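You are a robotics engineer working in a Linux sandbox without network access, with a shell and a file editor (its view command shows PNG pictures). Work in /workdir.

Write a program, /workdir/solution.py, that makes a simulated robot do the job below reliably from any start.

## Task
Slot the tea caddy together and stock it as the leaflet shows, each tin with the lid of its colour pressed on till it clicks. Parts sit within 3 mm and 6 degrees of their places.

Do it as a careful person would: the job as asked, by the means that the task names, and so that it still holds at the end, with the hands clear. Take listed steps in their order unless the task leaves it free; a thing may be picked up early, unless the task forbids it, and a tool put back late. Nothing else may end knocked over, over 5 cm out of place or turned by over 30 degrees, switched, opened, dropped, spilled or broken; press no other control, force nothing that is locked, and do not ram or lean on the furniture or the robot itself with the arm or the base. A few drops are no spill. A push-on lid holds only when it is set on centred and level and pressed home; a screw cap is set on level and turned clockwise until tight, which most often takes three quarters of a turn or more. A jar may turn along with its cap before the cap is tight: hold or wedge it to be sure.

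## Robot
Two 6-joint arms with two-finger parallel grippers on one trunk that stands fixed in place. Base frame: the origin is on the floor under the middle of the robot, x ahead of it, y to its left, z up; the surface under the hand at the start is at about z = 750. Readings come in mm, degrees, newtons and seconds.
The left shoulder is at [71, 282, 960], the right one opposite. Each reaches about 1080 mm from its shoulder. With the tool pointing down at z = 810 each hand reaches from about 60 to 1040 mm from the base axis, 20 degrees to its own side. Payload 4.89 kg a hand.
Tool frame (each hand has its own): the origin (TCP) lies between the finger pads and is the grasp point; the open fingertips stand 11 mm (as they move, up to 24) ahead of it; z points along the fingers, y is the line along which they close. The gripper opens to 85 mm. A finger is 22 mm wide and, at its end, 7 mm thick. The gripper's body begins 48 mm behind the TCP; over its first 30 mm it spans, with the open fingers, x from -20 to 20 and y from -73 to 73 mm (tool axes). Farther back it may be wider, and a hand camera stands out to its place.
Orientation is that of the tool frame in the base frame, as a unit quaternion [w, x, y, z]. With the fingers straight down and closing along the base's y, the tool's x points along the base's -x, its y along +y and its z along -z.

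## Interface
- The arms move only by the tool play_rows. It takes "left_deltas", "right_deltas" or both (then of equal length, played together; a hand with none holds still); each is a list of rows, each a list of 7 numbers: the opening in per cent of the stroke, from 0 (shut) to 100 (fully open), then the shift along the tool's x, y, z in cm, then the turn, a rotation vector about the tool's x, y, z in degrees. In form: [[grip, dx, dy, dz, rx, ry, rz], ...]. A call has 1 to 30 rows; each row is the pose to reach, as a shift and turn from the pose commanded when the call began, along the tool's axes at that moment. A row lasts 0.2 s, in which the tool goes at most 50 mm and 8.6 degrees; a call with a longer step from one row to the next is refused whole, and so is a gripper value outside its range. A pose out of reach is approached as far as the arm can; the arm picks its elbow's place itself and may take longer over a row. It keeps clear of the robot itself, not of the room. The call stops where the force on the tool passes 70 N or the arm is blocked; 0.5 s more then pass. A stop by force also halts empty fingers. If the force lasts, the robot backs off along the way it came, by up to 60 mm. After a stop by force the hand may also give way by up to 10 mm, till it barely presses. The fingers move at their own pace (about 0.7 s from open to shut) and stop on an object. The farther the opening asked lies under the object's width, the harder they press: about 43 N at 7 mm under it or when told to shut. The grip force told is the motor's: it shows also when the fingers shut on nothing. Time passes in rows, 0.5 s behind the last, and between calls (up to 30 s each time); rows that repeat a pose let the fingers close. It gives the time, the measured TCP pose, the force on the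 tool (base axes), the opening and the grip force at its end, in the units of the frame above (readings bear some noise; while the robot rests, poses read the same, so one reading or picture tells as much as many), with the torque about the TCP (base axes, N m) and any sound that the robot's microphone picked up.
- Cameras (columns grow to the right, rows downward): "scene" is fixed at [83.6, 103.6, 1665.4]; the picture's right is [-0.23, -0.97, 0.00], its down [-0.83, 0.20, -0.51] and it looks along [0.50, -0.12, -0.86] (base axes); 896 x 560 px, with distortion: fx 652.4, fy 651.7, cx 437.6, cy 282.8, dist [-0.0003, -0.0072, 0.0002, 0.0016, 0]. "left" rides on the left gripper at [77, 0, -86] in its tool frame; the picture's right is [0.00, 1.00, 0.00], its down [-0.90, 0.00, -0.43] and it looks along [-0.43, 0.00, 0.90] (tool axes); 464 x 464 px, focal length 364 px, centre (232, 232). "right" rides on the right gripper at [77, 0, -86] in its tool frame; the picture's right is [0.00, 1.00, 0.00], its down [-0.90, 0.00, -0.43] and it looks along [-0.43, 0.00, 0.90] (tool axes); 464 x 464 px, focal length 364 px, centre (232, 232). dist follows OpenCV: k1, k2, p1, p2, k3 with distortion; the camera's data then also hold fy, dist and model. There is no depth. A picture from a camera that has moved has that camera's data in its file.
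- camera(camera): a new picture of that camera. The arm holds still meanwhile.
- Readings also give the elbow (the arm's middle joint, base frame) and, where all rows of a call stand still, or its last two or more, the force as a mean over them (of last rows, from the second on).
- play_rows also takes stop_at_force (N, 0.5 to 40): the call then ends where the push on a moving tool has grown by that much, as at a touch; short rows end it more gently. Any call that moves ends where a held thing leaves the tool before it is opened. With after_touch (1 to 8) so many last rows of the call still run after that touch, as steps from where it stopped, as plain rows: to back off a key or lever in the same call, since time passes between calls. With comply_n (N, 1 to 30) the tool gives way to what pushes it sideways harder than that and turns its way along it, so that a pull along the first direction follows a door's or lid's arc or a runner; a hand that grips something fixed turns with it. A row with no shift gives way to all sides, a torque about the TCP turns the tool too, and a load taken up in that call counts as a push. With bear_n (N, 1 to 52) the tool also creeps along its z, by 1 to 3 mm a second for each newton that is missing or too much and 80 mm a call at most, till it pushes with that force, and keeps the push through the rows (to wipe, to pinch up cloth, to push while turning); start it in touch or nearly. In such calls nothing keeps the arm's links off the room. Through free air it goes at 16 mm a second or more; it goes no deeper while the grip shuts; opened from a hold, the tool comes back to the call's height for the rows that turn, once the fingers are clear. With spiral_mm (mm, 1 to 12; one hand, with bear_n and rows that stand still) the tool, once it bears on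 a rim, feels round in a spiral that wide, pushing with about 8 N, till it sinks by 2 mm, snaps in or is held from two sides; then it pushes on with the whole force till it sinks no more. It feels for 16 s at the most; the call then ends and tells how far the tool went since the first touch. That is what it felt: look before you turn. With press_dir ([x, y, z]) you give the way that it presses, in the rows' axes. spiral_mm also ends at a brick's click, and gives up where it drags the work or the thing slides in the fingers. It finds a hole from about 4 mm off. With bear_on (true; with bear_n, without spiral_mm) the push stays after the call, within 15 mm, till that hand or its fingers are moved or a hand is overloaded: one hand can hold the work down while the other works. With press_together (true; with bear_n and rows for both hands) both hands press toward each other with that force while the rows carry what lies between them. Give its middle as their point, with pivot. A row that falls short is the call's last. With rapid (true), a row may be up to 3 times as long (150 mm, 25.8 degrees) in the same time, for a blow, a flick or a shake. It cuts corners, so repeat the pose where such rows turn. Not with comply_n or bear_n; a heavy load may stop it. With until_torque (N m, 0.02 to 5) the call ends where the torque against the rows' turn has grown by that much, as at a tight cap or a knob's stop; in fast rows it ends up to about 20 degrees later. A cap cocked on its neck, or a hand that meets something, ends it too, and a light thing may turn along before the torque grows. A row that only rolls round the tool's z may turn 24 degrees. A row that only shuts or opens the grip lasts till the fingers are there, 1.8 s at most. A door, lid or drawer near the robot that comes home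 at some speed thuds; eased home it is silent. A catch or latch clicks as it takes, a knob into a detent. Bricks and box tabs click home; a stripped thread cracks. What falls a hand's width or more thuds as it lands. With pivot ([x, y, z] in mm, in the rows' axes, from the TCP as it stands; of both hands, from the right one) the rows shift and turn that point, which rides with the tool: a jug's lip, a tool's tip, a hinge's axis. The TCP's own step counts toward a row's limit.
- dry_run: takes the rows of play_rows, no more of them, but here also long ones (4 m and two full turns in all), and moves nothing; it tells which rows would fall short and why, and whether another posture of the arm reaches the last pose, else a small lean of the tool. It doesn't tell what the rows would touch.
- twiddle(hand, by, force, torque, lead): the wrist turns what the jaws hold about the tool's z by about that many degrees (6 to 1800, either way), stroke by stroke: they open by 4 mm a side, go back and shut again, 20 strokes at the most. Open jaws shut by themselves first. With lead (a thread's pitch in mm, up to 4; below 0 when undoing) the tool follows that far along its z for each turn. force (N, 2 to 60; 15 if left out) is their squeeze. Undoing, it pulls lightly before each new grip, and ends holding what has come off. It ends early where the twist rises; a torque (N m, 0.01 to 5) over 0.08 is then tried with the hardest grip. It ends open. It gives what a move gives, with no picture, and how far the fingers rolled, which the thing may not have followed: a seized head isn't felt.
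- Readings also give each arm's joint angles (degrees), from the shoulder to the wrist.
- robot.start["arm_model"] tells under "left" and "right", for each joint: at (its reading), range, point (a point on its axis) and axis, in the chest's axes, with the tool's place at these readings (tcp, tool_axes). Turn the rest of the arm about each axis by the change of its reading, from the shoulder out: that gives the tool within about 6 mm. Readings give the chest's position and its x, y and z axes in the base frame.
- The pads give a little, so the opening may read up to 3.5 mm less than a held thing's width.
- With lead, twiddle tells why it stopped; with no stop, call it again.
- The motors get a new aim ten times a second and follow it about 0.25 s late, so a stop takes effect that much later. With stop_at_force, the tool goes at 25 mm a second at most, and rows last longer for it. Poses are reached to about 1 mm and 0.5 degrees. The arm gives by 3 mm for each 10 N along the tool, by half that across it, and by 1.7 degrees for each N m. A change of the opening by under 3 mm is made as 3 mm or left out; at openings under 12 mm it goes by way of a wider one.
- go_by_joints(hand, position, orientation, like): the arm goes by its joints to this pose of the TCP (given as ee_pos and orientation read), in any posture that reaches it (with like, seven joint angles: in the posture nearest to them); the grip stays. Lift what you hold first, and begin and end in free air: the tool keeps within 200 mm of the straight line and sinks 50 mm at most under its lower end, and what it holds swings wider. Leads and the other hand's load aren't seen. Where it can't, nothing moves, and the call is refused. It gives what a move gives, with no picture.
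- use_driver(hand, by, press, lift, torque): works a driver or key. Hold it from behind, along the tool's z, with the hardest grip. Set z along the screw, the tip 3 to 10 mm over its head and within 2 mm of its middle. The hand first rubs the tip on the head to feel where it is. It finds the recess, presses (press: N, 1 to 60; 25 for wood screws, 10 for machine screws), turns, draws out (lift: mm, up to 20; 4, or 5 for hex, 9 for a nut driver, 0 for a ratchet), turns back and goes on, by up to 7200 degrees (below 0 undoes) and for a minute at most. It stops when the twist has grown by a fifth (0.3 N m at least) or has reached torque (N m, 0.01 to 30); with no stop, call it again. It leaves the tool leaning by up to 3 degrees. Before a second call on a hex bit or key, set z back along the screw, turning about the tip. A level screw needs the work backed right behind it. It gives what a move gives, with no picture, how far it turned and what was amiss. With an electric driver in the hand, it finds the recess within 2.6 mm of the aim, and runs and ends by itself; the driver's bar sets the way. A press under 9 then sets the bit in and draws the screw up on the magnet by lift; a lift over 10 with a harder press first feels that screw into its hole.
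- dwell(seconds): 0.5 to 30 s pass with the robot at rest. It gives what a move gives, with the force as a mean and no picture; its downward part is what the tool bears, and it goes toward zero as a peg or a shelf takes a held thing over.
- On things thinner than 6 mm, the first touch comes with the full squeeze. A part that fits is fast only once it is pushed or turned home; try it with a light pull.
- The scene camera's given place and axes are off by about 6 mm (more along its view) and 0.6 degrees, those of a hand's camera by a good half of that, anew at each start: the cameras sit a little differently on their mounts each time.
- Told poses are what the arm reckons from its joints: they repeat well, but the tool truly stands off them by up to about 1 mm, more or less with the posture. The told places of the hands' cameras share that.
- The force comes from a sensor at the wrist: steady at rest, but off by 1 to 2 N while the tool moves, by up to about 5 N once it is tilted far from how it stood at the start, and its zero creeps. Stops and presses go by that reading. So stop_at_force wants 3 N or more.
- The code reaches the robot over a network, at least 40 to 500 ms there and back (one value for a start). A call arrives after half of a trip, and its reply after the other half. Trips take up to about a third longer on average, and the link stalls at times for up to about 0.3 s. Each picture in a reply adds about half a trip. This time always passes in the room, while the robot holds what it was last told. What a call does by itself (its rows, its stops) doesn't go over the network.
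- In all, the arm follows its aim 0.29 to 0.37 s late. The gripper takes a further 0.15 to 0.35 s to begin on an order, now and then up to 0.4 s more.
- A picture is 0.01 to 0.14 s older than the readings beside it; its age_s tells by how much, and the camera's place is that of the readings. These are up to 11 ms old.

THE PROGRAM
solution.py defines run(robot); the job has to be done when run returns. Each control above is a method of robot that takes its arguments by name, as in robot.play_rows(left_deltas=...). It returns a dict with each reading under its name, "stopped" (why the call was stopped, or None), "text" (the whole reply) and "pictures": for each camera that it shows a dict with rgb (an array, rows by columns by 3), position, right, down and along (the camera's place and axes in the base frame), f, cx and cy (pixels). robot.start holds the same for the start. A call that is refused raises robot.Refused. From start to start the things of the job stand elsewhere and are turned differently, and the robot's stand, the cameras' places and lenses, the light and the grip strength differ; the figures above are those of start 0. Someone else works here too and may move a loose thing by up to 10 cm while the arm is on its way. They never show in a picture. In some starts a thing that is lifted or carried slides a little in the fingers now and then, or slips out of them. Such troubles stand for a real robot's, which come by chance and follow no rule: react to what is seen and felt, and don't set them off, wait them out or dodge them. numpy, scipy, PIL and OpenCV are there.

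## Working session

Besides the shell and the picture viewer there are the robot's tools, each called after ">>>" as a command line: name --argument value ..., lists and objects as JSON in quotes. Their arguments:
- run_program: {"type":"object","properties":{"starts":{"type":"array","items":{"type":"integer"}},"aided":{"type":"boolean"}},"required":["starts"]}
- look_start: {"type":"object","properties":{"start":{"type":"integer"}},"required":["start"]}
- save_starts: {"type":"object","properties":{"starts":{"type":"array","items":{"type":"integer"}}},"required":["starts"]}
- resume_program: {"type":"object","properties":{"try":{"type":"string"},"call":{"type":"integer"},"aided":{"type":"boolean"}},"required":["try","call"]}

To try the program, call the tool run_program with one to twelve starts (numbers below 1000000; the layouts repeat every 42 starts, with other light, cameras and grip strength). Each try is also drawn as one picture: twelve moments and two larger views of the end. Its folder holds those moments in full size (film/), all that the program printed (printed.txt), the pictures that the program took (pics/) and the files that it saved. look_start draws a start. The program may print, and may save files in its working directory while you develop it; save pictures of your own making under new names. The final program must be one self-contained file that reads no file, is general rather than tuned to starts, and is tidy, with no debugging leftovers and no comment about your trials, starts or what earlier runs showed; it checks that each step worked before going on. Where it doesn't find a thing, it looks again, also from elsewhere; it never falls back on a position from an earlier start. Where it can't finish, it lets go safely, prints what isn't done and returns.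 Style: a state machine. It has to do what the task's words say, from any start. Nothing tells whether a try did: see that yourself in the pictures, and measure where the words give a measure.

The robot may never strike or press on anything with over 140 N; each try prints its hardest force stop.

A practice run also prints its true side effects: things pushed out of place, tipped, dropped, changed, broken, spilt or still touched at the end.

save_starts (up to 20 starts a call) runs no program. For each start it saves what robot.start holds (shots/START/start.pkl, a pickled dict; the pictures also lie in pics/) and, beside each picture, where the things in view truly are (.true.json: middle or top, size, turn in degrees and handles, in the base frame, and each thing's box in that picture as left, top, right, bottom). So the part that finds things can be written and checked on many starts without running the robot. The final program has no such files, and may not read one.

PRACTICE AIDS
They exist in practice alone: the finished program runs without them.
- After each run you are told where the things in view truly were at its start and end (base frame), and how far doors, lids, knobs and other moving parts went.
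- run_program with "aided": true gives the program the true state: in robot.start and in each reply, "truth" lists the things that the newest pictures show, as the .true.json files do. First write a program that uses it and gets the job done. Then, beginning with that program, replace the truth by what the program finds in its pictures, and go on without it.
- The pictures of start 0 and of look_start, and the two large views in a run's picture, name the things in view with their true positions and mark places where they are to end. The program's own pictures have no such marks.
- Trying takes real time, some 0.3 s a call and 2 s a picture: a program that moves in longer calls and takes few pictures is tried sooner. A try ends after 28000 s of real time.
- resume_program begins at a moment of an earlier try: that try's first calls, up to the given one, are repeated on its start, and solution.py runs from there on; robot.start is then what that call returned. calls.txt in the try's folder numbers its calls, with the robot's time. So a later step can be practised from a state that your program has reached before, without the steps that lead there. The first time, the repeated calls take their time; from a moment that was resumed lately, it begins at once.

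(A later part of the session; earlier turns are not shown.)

>>> run_program --starts '[0,1,6,9,13,17,19,22,29]'

```text
start 0: the program ran to its end; ended at 50 s after 34 calls; force stops 0; side effects: none; picture: runs/012_start0/film.png
truly, at the start (base frame, mm): caddy base middle [447.0, 103.0, 760.0], turned -50.0 degrees; short wall middle [643.0, 262.0, 785.0], turned 45.0 degrees; short wall middle [668.0, 238.0, 785.0], turned 45.0 degrees; short wall middle [692.0, 214.0, 785.0], turned 45.0 degrees; short wall middle [716.0, 189.0, 785.0], turned 45.0 degrees; long wall middle [619.0, 286.0, 780.0], turned 45.0 degrees; long wall middle [595.0, 310.0, 780.0], turned 45.0 degrees; tall wall middle [571.0, 334.0, 810.0], turned 45.0 degrees; green tea tin middle [714.0, -70.0, 793.0], turned -44.0 degrees; red tea tin middle [828.0, -173.0, 790.0], turned -58.0 degrees; yellow tea tin middle [653.0, -11.0, 793.0], turned -44.0 degrees; white pot middle [901.0, 123.0, 794.0], turned 40.0 degrees; white name clip middle [572.0, -199.0, 755.0], turned -84.0 degrees; brown pot middle [725.0, -303.0, 794.0], turned -48.0 degrees; brown name clip middle [870.0, -28.0, 764.0], turned 27.0 degrees; blue pot middle [649.0, -141.0, 800.0], turned 117.0 degrees
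truly, at the end (base frame, mm): caddy base middle [447.0, 103.0, 760.0], turned -50.0 degrees; short wall middle [643.0, 262.0, 785.0], turned 45.0 degrees; short wall middle [668.0, 238.0, 785.0], turned 45.0 degrees; short wall middle [692.0, 214.0, 785.0], turned 45.0 degrees; short wall middle [716.0, 189.0, 785.0], turned 45.0 degrees; long wall middle [619.0, 286.0, 780.0], turned 45.0 degrees; long wall middle [595.0, 310.0, 780.0], turned 45.0 degrees; tall wall middle [571.0, 334.0, 810.0], turned 45.0 degrees; green tea tin middle [714.0, -70.0, 793.0], turned -44.0 degrees; red tea tin middle [828.0, -173.0, 790.0], turned -58.0 degrees; yellow tea tin middle [653.0, -11.0, 793.0], turned -44.0 degrees; white pot middle [901.0, 123.0, 794.0], turned 40.0 degrees; white name clip middle [572.0, -199.0, 755.0], turned -84.0 degrees; brown pot middle [725.0, -303.0, 794.0], turned -48.0 degrees; brown name clip middle [870.0, -28.0, 764.0], turned 27.0 degrees; blue pot middle [649.0, -141.0, 800.0], turned 117.0 degrees
find_caddy clock 5.2 cpu 2.0
calibrate clock 29.7 cpu 0.4
survey clock 50.2 cpu 0.7
base [445.8 102.4 749.5] table [227.1 127.7 750. ] -45.1 [-1.31 -1.61  1.72 -0.16  0.04 -0.11]

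start 1: the program ran to its end; ended at 71 s after 35 calls; force stops 0; side effects: none; picture: runs/012_start1/film.png
truly, at the start (base frame, mm): caddy base middle [518.0, 65.0, 760.0], turned -44.0 degrees; short wall middle [677.0, 228.0, 785.0], turned 48.0 degrees; short wall middle [702.0, 205.0, 785.0], turned 48.0 degrees; short wall middle [728.0, 183.0, 785.0], turned 48.0 degrees; short wall middle [753.0, 160.0, 785.0], turned 48.0 degrees; long wall middle [652.0, 251.0, 780.0], turned 48.0 degrees; long wall middle [627.0, 274.0, 780.0], turned 48.0 degrees; tall wall middle [601.0, 296.0, 810.0], turned 48.0 degrees; green tea tin middle [760.0, -103.0, 793.0], turned -45.0 degrees; red tea tin middle [678.0, -25.0, 793.0], turned 115.0 degrees; yellow tea tin middle [843.0, -38.0, 793.0], turned -132.0 degrees; white pot middle [869.0, 69.0, 794.0], turned -163.0 degrees; white name clip middle [796.0, 3.0, 766.0], turned 22.0 degrees; brown pot middle [983.0, 18.0, 794.0], turned 120.0 degrees; brown name clip middle [771.0, -270.0, 766.0], turned 114.0 degrees; blue pot middle [915.0, -197.0, 794.0], turned 19.0 degrees
truly, at the end (base frame, mm): caddy base middle [518.0, 65.0, 760.0], turned -44.0 degrees; short wall middle [677.0, 228.0, 785.0], turned 48.0 degrees; short wall middle [702.0, 205.0, 785.0], turned 48.0 degrees; short wall middle [728.0, 183.0, 785.0], turned 48.0 degrees; short wall middle [753.0, 160.0, 785.0], turned 48.0 degrees; long wall middle [652.0, 251.0, 780.0], turned 48.0 degrees; long wall middle [627.0, 274.0, 780.0], turned 48.0 degrees; tall wall middle [601.0, 296.0, 810.0], turned 48.0 degrees; green tea tin middle [760.0, -103.0, 793.0], turned -45.0 degrees; red tea tin middle [678.0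, -25.0, 793.0], turned 115.0 degrees; yellow tea tin middle [843.0, -38.0, 793.0], turned -132.0 degrees; white pot middle [869.0, 69.0, 794.0], turned -163.0 degrees; white name clip middle [796.0, 3.0, 766.0], turned 22.0 degrees; brown pot middle [983.0, 18.0, 794.0], turned 120.0 degrees; brown name clip middle [771.0, -270.0, 766.0], turned 114.0 degrees; blue pot middle [915.0, -197.0, 794.0], turned 19.0 degrees
find_caddy clock 6.5 cpu 2.0
calibrate clock 36.3 cpu 0.4
survey clock 70.1 cpu 0.8
base [520.6  64.8 748.5] table [269.   86.7 750. ] -45.0 [ 2.63 -3.78 -1.22 -0.06  0.2   0.06]

start 6: the program ran to its end; ended at 76 s after 37 calls; force stops 0; side effects: none; picture: runs/012_start6/film.png
truly, at the start (base frame, mm): caddy base middle [562.0, 71.0, 760.0], turned -47.0 degrees; short wall middle [748.0, 226.0, 785.0], turned 47.0 degrees; short wall middle [773.0, 203.0, 785.0], turned 47.0 degrees; short wall middle [798.0, 180.0, 785.0], turned 47.0 degrees; short wall middle [823.0, 157.0, 785.0], turned 47.0 degrees; long wall middle [723.0, 250.0, 780.0], turned 47.0 degrees; long wall middle [698.0, 273.0, 780.0], turned 47.0 degrees; tall wall middle [674.0, 296.0, 810.0], turned 47.0 degrees; green tea tin middle [816.0, -105.0, 793.0], turned -44.0 degrees; red tea tin middle [916.0, 107.0, 787.0], turned -175.0 degrees; yellow tea tin middle [706.0, -107.0, 793.0], turned 171.0 degrees; white pot middle [1028.0, -125.0, 794.0], turned 158.0 degrees; white name clip middle [666.0, -189.0, 766.0], turned 10.0 degrees; brown pot middle [739.0, -32.0, 800.0], turned 46.0 degrees; brown name clip middle [898.0, 33.0, 760.0], turned 110.0 degrees; blue pot middle [1019.0, -19.0, 794.0], turned -113.0 degrees
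truly, at the end (base frame, mm): caddy base middle [562.0, 71.0, 760.0], turned -47.0 degrees; short wall middle [748.0, 226.0, 785.0], turned 47.0 degrees; short wall middle [773.0, 203.0, 785.0], turned 47.0 degrees; short wall middle [798.0, 180.0, 785.0], turned 47.0 degrees; short wall middle [823.0, 157.0, 785.0], turned 47.0 degrees; long wall middle [723.0, 250.0, 780.0], turned 47.0 degrees; long wall middle [698.0, 273.0, 780.0], turned 47.0 degrees; tall wall middle [674.0, 296.0, 810.0], turned 47.0 degrees; green tea tin middle [816.0, -105.0, 793.0], turned -44.0 degrees; red tea tin middle [916.0, 107.0, 787.0], turned -175.0 degrees; yellow tea tin middle [706.0, -107.0, 793.0], turned 171.0 degrees; white pot middle [1028.0, -125.0, 794.0], turned 158.0 degrees; white name clip middle [666.0, -189.0, 766.0], turned 10.0 degrees; brown pot middle [739.0, -32.0, 800.0], turned 46.0 degrees; brown name clip middle [898.0, 33.0, 760.0], turned 110.0 degrees; blue pot middle [1019.0, -19.0, 794.0], turned -113.0 degrees
find_caddy clock 5.9 cpu 2.0
calibrate clock 31.3 cpu 0.4
survey clock 76.0 cpu 0.9
base [562.5  70.  749.6] table [331.8  91.9 750. ] -45.1 [-2.26  0.72 -1.6  -0.07  0.17 -0.07]

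start 9: the program ran to its end; ended at 54 s after 35 calls; force stops 0; side effects: none; picture: runs/012_start9/film.png
truly, at the start (base frame, mm): caddy base middle [474.0, 21.0, 760.0], turned -45.0 degrees; short wall middle [643.0, 191.0, 785.0], turned 45.0 degrees; short wall middle [668.0, 167.0, 785.0], turned 45.0 degrees; short wall middle [692.0, 143.0, 785.0], turned 45.0 degrees; short wall middle [716.0, 119.0, 785.0], turned 45.0 degrees; long wall middle [619.0, 215.0, 780.0], turned 45.0 degrees; long wall middle [595.0, 239.0, 780.0], turned 45.0 degrees; tall wall middle [571.0, 263.0, 810.0], turned 45.0 degrees; green tea tin middle [725.0, -138.0, 793.0], turned -45.0 degrees; red tea tin middle [821.0, -285.0, 787.0], turned -62.0 degrees; yellow tea tin middle [952.0, -56.0, 787.0], turned -112.0 degrees; white pot middle [786.0, -202.0, 800.0], turned 57.0 degrees; white name clip middle [499.0, -168.0, 755.0], turned 56.0 degrees; brown pot middle [899.0, 82.0, 794.0], turned 26.0 degrees; brown name clip middle [436.0, -132.0, 760.0], turned -65.0 degrees; blue pot middle [761.0, -44.0, 800.0], turned -16.0 degrees
truly, at the end (base frame, mm): caddy base middle [474.0, 21.0, 760.0], turned -45.0 degrees; short wall middle [643.0, 191.0, 785.0], turned 45.0 degrees; short wall middle [668.0, 167.0, 785.0], turned 45.0 degrees; short wall middle [692.0, 143.0, 785.0], turned 45.0 degrees; short wall middle [716.0, 119.0, 785.0], turned 45.0 degrees; long wall middle [619.0, 215.0, 780.0], turned 45.0 degrees; long wall middle [595.0, 239.0, 780.0], turned 45.0 degrees; tall wall middle [571.0, 263.0, 810.0], turned 45.0 degrees; green tea tin middle [725.0, -138.0, 793.0], turned -45.0 degrees; yellow tea tin middle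 [952.0, -56.0, 787.0], turned -112.0 degrees; white name clip middle [499.0, -168.0, 755.0], turned 56.0 degrees; brown pot middle [899.0, 82.0, 794.0], turned 26.0 degrees; brown name clip middle [436.0, -132.0, 760.0], turned -65.0 degrees; blue pot middle [761.0, -44.0, 800.0], turned -16.0 degrees; blue name clip middle [672.0, -83.0, 766.0], turned 122.0 degrees; green tin lid middle [660.0, -327.0, 762.0], turned -171.0 degrees
find_caddy clock 5.0 cpu 2.0
calibrate clock 28.3 cpu 0.5
survey clock 53.9 cpu 0.7
base [473.8  20.8 749. ] table [266.3  89.8 750. ] -44.8 [-0.38  0.63  4.27  0.28  0.34  0.14]

start 13: the program ran to its end; ended at 64 s after 35 calls; force stops 0; side effects: none; picture: runs/012_start13/film.png
truly, at the start (base frame, mm): caddy base middle [475.0, 55.0, 760.0], turned -49.0 degrees; short wall middle [652.0, 201.0, 785.0], turned 44.0 degrees; short wall middle [676.0, 177.0, 785.0], turned 44.0 degrees; short wall middle [700.0, 153.0, 785.0], turned 44.0 degrees; short wall middle [724.0, 128.0, 785.0], turned 44.0 degrees; long wall middle [628.0, 225.0, 780.0], turned 44.0 degrees; long wall middle [604.0, 250.0, 780.0], turned 44.0 degrees; tall wall middle [581.0, 274.0, 810.0], turned 44.0 degrees; green tea tin middle [725.0, -138.0, 793.0], turned -45.0 degrees; red tea tin middle [750.0, -219.0, 793.0], turned -45.0 degrees; yellow tea tin middle [735.0, 16.0, 793.0], turned -21.0 degrees; white pot middle [834.0, -164.0, 800.0], turned -128.0 degrees; white name clip middle [603.0, -281.0, 755.0], turned -66.0 degrees; brown pot middle [901.0, -49.0, 794.0], turned 13.0 degrees; brown name clip middle [790.0, -93.0, 766.0], turned -171.0 degrees; blue pot middle [826.0, 79.0, 794.0], turned -166.0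 degrees
truly, at the end (base frame, mm): caddy base middle [475.0, 55.0, 760.0], turned -49.0 degrees; short wall middle [652.0, 201.0, 785.0], turned 44.0 degrees; short wall middle [676.0, 177.0, 785.0], turned 44.0 degrees; short wall middle [700.0, 153.0, 785.0], turned 44.0 degrees; short wall middle [724.0, 128.0, 785.0], turned 44.0 degrees; long wall middle [628.0, 225.0, 780.0], turned 44.0 degrees; long wall middle [604.0, 250.0, 780.0], turned 44.0 degrees; tall wall middle [581.0, 274.0, 810.0], turned 44.0 degrees; green tea tin middle [725.0, -138.0, 793.0], turned -45.0 degrees; red tea tin middle [750.0, -219.0, 793.0], turned -45.0 degrees; yellow tea tin middle [735.0, 16.0, 793.0], turned -21.0 degrees; white pot middle [834.0, -164.0, 800.0], turned -128.0 degrees; white name clip middle [603.0, -281.0, 755.0], turned -66.0 degrees; brown pot middle [901.0, -49.0, 794.0], turned 13.0 degrees; brown name clip middle [790.0, -93.0, 766.0], turned -171.0 degrees; blue pot middle [826.0, 79.0, 794.0], turned -166.0 degrees
find_caddy clock 5.7 cpu 2.1
calibrate clock 32.8 cpu 0.4
survey clock 63.4 cpu 0.7
base [474.   53.2 749.5] table [233.9  56.6 750. ] -44.9 [-0.18 -5.62  5.65  0.17 -0.23  0.08]

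start 17: the program ran to its end; ended at 82 s after 37 calls; force stops 0; side effects: none; picture: runs/012_start17/film.png
truly, at the start (base frame, mm): caddy base middle [515.0, -6.0, 760.0], turned -45.0 degrees; short wall middle [679.0, 156.0, 785.0], turned 45.0 degrees; short wall middle [703.0, 132.0, 785.0], turned 45.0 degrees; short wall middle [727.0, 107.0, 785.0], turned 45.0 degrees; short wall middle [751.0, 83.0, 785.0], turned 45.0 degrees; long wall middle [655.0, 180.0, 780.0], turned 45.0 degrees; long wall middle [631.0, 204.0, 780.0], turned 45.0 degrees; tall wall middle [607.0, 228.0, 810.0], turned 45.0 degrees; green tea tin middle [760.0, -173.0, 793.0], turned -45.0 degrees; red tea tin middle [822.0, 36.0, 787.0], turned -17.0 degrees; yellow tea tin middle [903.0, -8.0, 787.0], turned 67.0 degrees; white pot middle [963.0, -119.0, 794.0], turned 42.0 degrees; white name clip middle [560.0, -206.0, 766.0], turned -135.0 degrees; brown pot middle [872.0, -277.0, 797.0], turned 43.0 degrees; brown name clip middle [852.0, -111.0, 766.0], turned 97.0 degrees; blue pot middle [940.0, -243.0, 794.0], turned 86.0 degrees
truly, at the end (base frame, mm): caddy base middle [515.0, -6.0, 760.0], turned -45.0 degrees; short wall middle [679.0, 156.0, 785.0], turned 45.0 degrees; short wall middle [703.0, 132.0, 785.0], turned 45.0 degrees; short wall middle [727.0, 107.0, 785.0], turned 45.0 degrees; short wall middle [751.0, 83.0, 785.0], turned 45.0 degrees; long wall middle [655.0, 180.0, 780.0], turned 45.0 degrees; long wall middle [631.0, 204.0, 780.0], turned 45.0 degrees; tall wall middle [607.0, 228.0, 810.0], turned 45.0 degrees; green tea tin middle [760.0, -173.0, 793.0], turned -45.0 degrees; red tea tin middle [822.0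, 36.0, 787.0], turned -17.0 degrees; yellow tea tin middle [903.0, -8.0, 787.0], turned 67.0 degrees; white pot middle [963.0, -119.0, 794.0], turned 42.0 degrees; white name clip middle [560.0, -206.0, 766.0], turned -135.0 degrees; brown pot middle [872.0, -277.0, 797.0], turned 43.0 degrees; brown name clip middle [852.0, -111.0, 766.0], turned 97.0 degrees; blue pot middle [940.0, -243.0, 794.0], turned 86.0 degrees
find_caddy clock 6.2 cpu 2.0
calibrate clock 33.3 cpu 0.4
survey clock 81.3 cpu 0.8
base [514.8  -5.5 748.2] table [310.   70.1 750. ] -44.9 [-0.62  0.15 -1.29  0.01 -0.06  0.09]

start 19: the program ran to its end; ended at 67 s after 37 calls; force stops 0; side effects: none; picture: runs/012_start19/film.png
truly, at the start (base frame, mm): caddy base middle [501.0, -3.0, 760.0], turned -44.0 degrees; short wall middle [679.0, 156.0, 785.0], turned 45.0 degrees; short wall middle [703.0, 132.0, 785.0], turned 45.0 degrees; short wall middle [727.0, 107.0, 785.0], turned 45.0 degrees; short wall middle [751.0, 83.0, 785.0], turned 45.0 degrees; long wall middle [655.0, 180.0, 780.0], turned 45.0 degrees; long wall middle [631.0, 204.0, 780.0], turned 45.0 degrees; tall wall middle [607.0, 228.0, 810.0], turned 45.0 degrees; green tea tin middle [760.0, -173.0, 793.0], turned -45.0 degrees; red tea tin middle [820.0, -233.0, 793.0], turned -45.0 degrees; yellow tea tin middle [728.0, -92.0, 793.0], turned 19.0 degrees; white pot middle [940.0, -194.0, 798.0], turned -15.0 degrees; white name clip middle [676.0, -359.0, 755.0], turned 149.0 degrees; brown pot middle [892.0, -270.0, 794.0], turned 80.0 degrees; brown name clip middle [1021.0, -85.0, 760.0], turned 123.0 degrees; blue pot middle [880.0, 7.0, 794.0], turned -2.0 degrees
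truly, at the end (base frame, mm): caddy base middle [501.0, -3.0, 760.0], turned -44.0 degrees; short wall middle [679.0, 156.0, 785.0], turned 45.0 degrees; short wall middle [703.0, 132.0, 785.0], turned 45.0 degrees; short wall middle [727.0, 107.0, 785.0], turned 45.0 degrees; short wall middle [751.0, 83.0, 785.0], turned 45.0 degrees; long wall middle [655.0, 180.0, 780.0], turned 45.0 degrees; long wall middle [631.0, 204.0, 780.0], turned 45.0 degrees; tall wall middle [607.0, 228.0, 810.0], turned 45.0 degrees; green tea tin middle [760.0, -173.0, 793.0], turned -45.0 degrees; red tea tin middle [820.0, -233.0, 793.0], turned -45.0 degrees; yellow tea tin middle [728.0, -92.0, 793.0], turned 19.0 degrees; white pot middle [940.0, -194.0, 798.0], turned -15.0 degrees; white name clip middle [676.0, -359.0, 755.0], turned 149.0 degrees; brown pot middle [892.0, -270.0, 794.0], turned 80.0 degrees; brown name clip middle [1021.0, -85.0, 760.0], turned 123.0 degrees; blue pot middle [880.0, 7.0, 794.0], turned -2.0 degrees
find_caddy clock 4.2 cpu 1.9
calibrate clock 26.3 cpu 0.5
survey clock 67.2 cpu 0.8
base [501.4  -4.8 749.3] table [306.1  59.4 750. ] -45.0 [ 1.3  -0.29 -5.52  0.06  0.21 -0.1 ]

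start 22: the program ran to its end; ended at 66 s after 35 calls; force stops 0; side effects: none; picture: runs/012_start22/film.png
truly, at the start (base frame, mm): caddy base middle [544.0, -50.0, 760.0], turned -45.0 degrees; short wall middle [714.0, 120.0, 785.0], turned 45.0 degrees; short wall middle [738.0, 96.0, 785.0], turned 45.0 degrees; short wall middle [762.0, 72.0, 785.0], turned 45.0 degrees; short wall middle [786.0, 48.0, 785.0], turned 45.0 degrees; long wall middle [690.0, 144.0, 780.0], turned 45.0 degrees; long wall middle [666.0, 168.0, 780.0], turned 45.0 degrees; tall wall middle [642.0, 192.0, 810.0], turned 45.0 degrees; green tea tin middle [795.0, -209.0, 793.0], turned -45.0 degrees; red tea tin middle [710.0, -51.0, 787.0], turned 122.0 degrees; yellow tea tin middle [900.0, 52.0, 787.0], turned -22.0 degrees; white pot middle [959.0, -223.0, 800.0], turned 164.0 degrees; white name clip middle [657.0, -210.0, 766.0], turned 19.0 degrees; brown pot middle [733.0, -139.0, 800.0], turned 90.0 degrees; brown name clip middle [791.0, -459.0, 760.0], turned 29.0 degrees; blue pot middle [845.0, -149.0, 800.0], turned -11.0 degrees
truly, at the end (base frame, mm): caddy base middle [544.0, -50.0, 760.0], turned -45.0 degrees; short wall middle [714.0, 120.0, 785.0], turned 45.0 degrees; short wall middle [738.0, 96.0, 785.0], turned 45.0 degrees; short wall middle [762.0, 72.0, 785.0], turned 45.0 degrees; short wall middle [786.0, 48.0, 785.0], turned 45.0 degrees; long wall middle [690.0, 144.0, 780.0], turned 45.0 degrees; long wall middle [666.0, 168.0, 780.0], turned 45.0 degrees; tall wall middle [642.0, 192.0, 810.0], turned 45.0 degrees; green tea tin middle [795.0, -209.0, 793.0], turned -45.0 degrees; red tea tin middle [710.0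, -51.0, 787.0], turned 122.0 degrees; yellow tea tin middle [900.0, 52.0, 787.0], turned -22.0 degrees; white pot middle [959.0, -223.0, 800.0], turned 164.0 degrees; white name clip middle [657.0, -210.0, 766.0], turned 19.0 degrees; brown pot middle [733.0, -139.0, 800.0], turned 90.0 degrees; brown name clip middle [791.0, -459.0, 760.0], turned 29.0 degrees; blue pot middle [845.0, -149.0, 800.0], turned -11.0 degrees
find_caddy clock 6.4 cpu 1.9
calibrate clock 34.1 cpu 0.5
survey clock 65.0 cpu 0.7
base [544.3 -49.9 749.9] table [340.9  25.  750. ] -45.0 [ 0.02 -1.82  1.56  0.14 -0.03 -0.19]

start 29: the program ran to its end; ended at 52 s after 35 calls; force stops 0; side effects: none; picture: runs/012_start29/film.png
truly, at the start (base frame, mm): caddy base middle [510.0, -8.0, 760.0], turned -41.0 degrees; short wall middle [683.0, 164.0, 785.0], turned 43.0 degrees; short wall middle [706.0, 138.0, 785.0], turned 43.0 degrees; short wall middle [729.0, 113.0, 785.0], turned 43.0 degrees; short wall middle [752.0, 88.0, 785.0], turned 43.0 degrees; long wall middle [660.0, 189.0, 780.0], turned 43.0 degrees; long wall middle [637.0, 214.0, 780.0], turned 43.0 degrees; tall wall middle [614.0, 239.0, 810.0], turned 43.0 degrees; green tea tin middle [745.0, -169.0, 793.0], turned -45.0 degrees; red tea tin middle [770.0, -408.0, 787.0], turned 82.0 degrees; yellow tea tin middle [924.0, 4.0, 787.0], turned 94.0 degrees; white pot middle [815.0, 34.0, 794.0], turned -175.0 degrees; white name clip middle [690.0, -375.0, 760.0], turned 131.0 degrees; brown pot middle [965.0, -94.0, 794.0], turned 77.0 degrees; brown name clip middle [581.0, -214.0, 770.0], turned -45.0 degrees; blue pot middle [842.0, -181.0, 800.0], turned -8.0 degrees
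truly, at the end (base frame, mm): caddy base middle [510.0, -8.0, 760.0], turned -41.0 degrees; short wall middle [683.0, 164.0, 785.0], turned 43.0 degrees; short wall middle [706.0, 138.0, 785.0], turned 43.0 degrees; short wall middle [729.0, 113.0, 785.0], turned 43.0 degrees; short wall middle [752.0, 88.0, 785.0], turned 43.0 degrees; long wall middle [660.0, 189.0, 780.0], turned 43.0 degrees; long wall middle [637.0, 214.0, 780.0], turned 43.0 degrees; tall wall middle [614.0, 239.0, 810.0], turned 43.0 degrees; green tea tin middle [745.0, -169.0, 793.0], turned -45.0 degrees; red tea tin middle [770.0, -408.0, 787.0], turned 82.0 degrees; yellow tea tin middle [924.0, 4.0, 787.0], turned 94.0 degrees; white pot middle [815.0, 34.0, 794.0], turned -175.0 degrees; white name clip middle [690.0, -375.0, 760.0], turned 131.0 degrees; brown pot middle [965.0, -94.0, 794.0], turned 77.0 degrees; brown name clip middle [581.0, -214.0, 770.0], turned -45.0 degrees; blue pot middle [842.0, -181.0, 800.0], turned -8.0 degrees
find_caddy clock 4.5 cpu 2.0
calibrate clock 26.8 cpu 0.5
survey clock 51.8 cpu 0.8
base [509.3  -6.2 749.4] table [260.2  18.1 750. ] -44.6 [ 0.16  0.57 -1.06 -0.15  0.27  0.61]
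```

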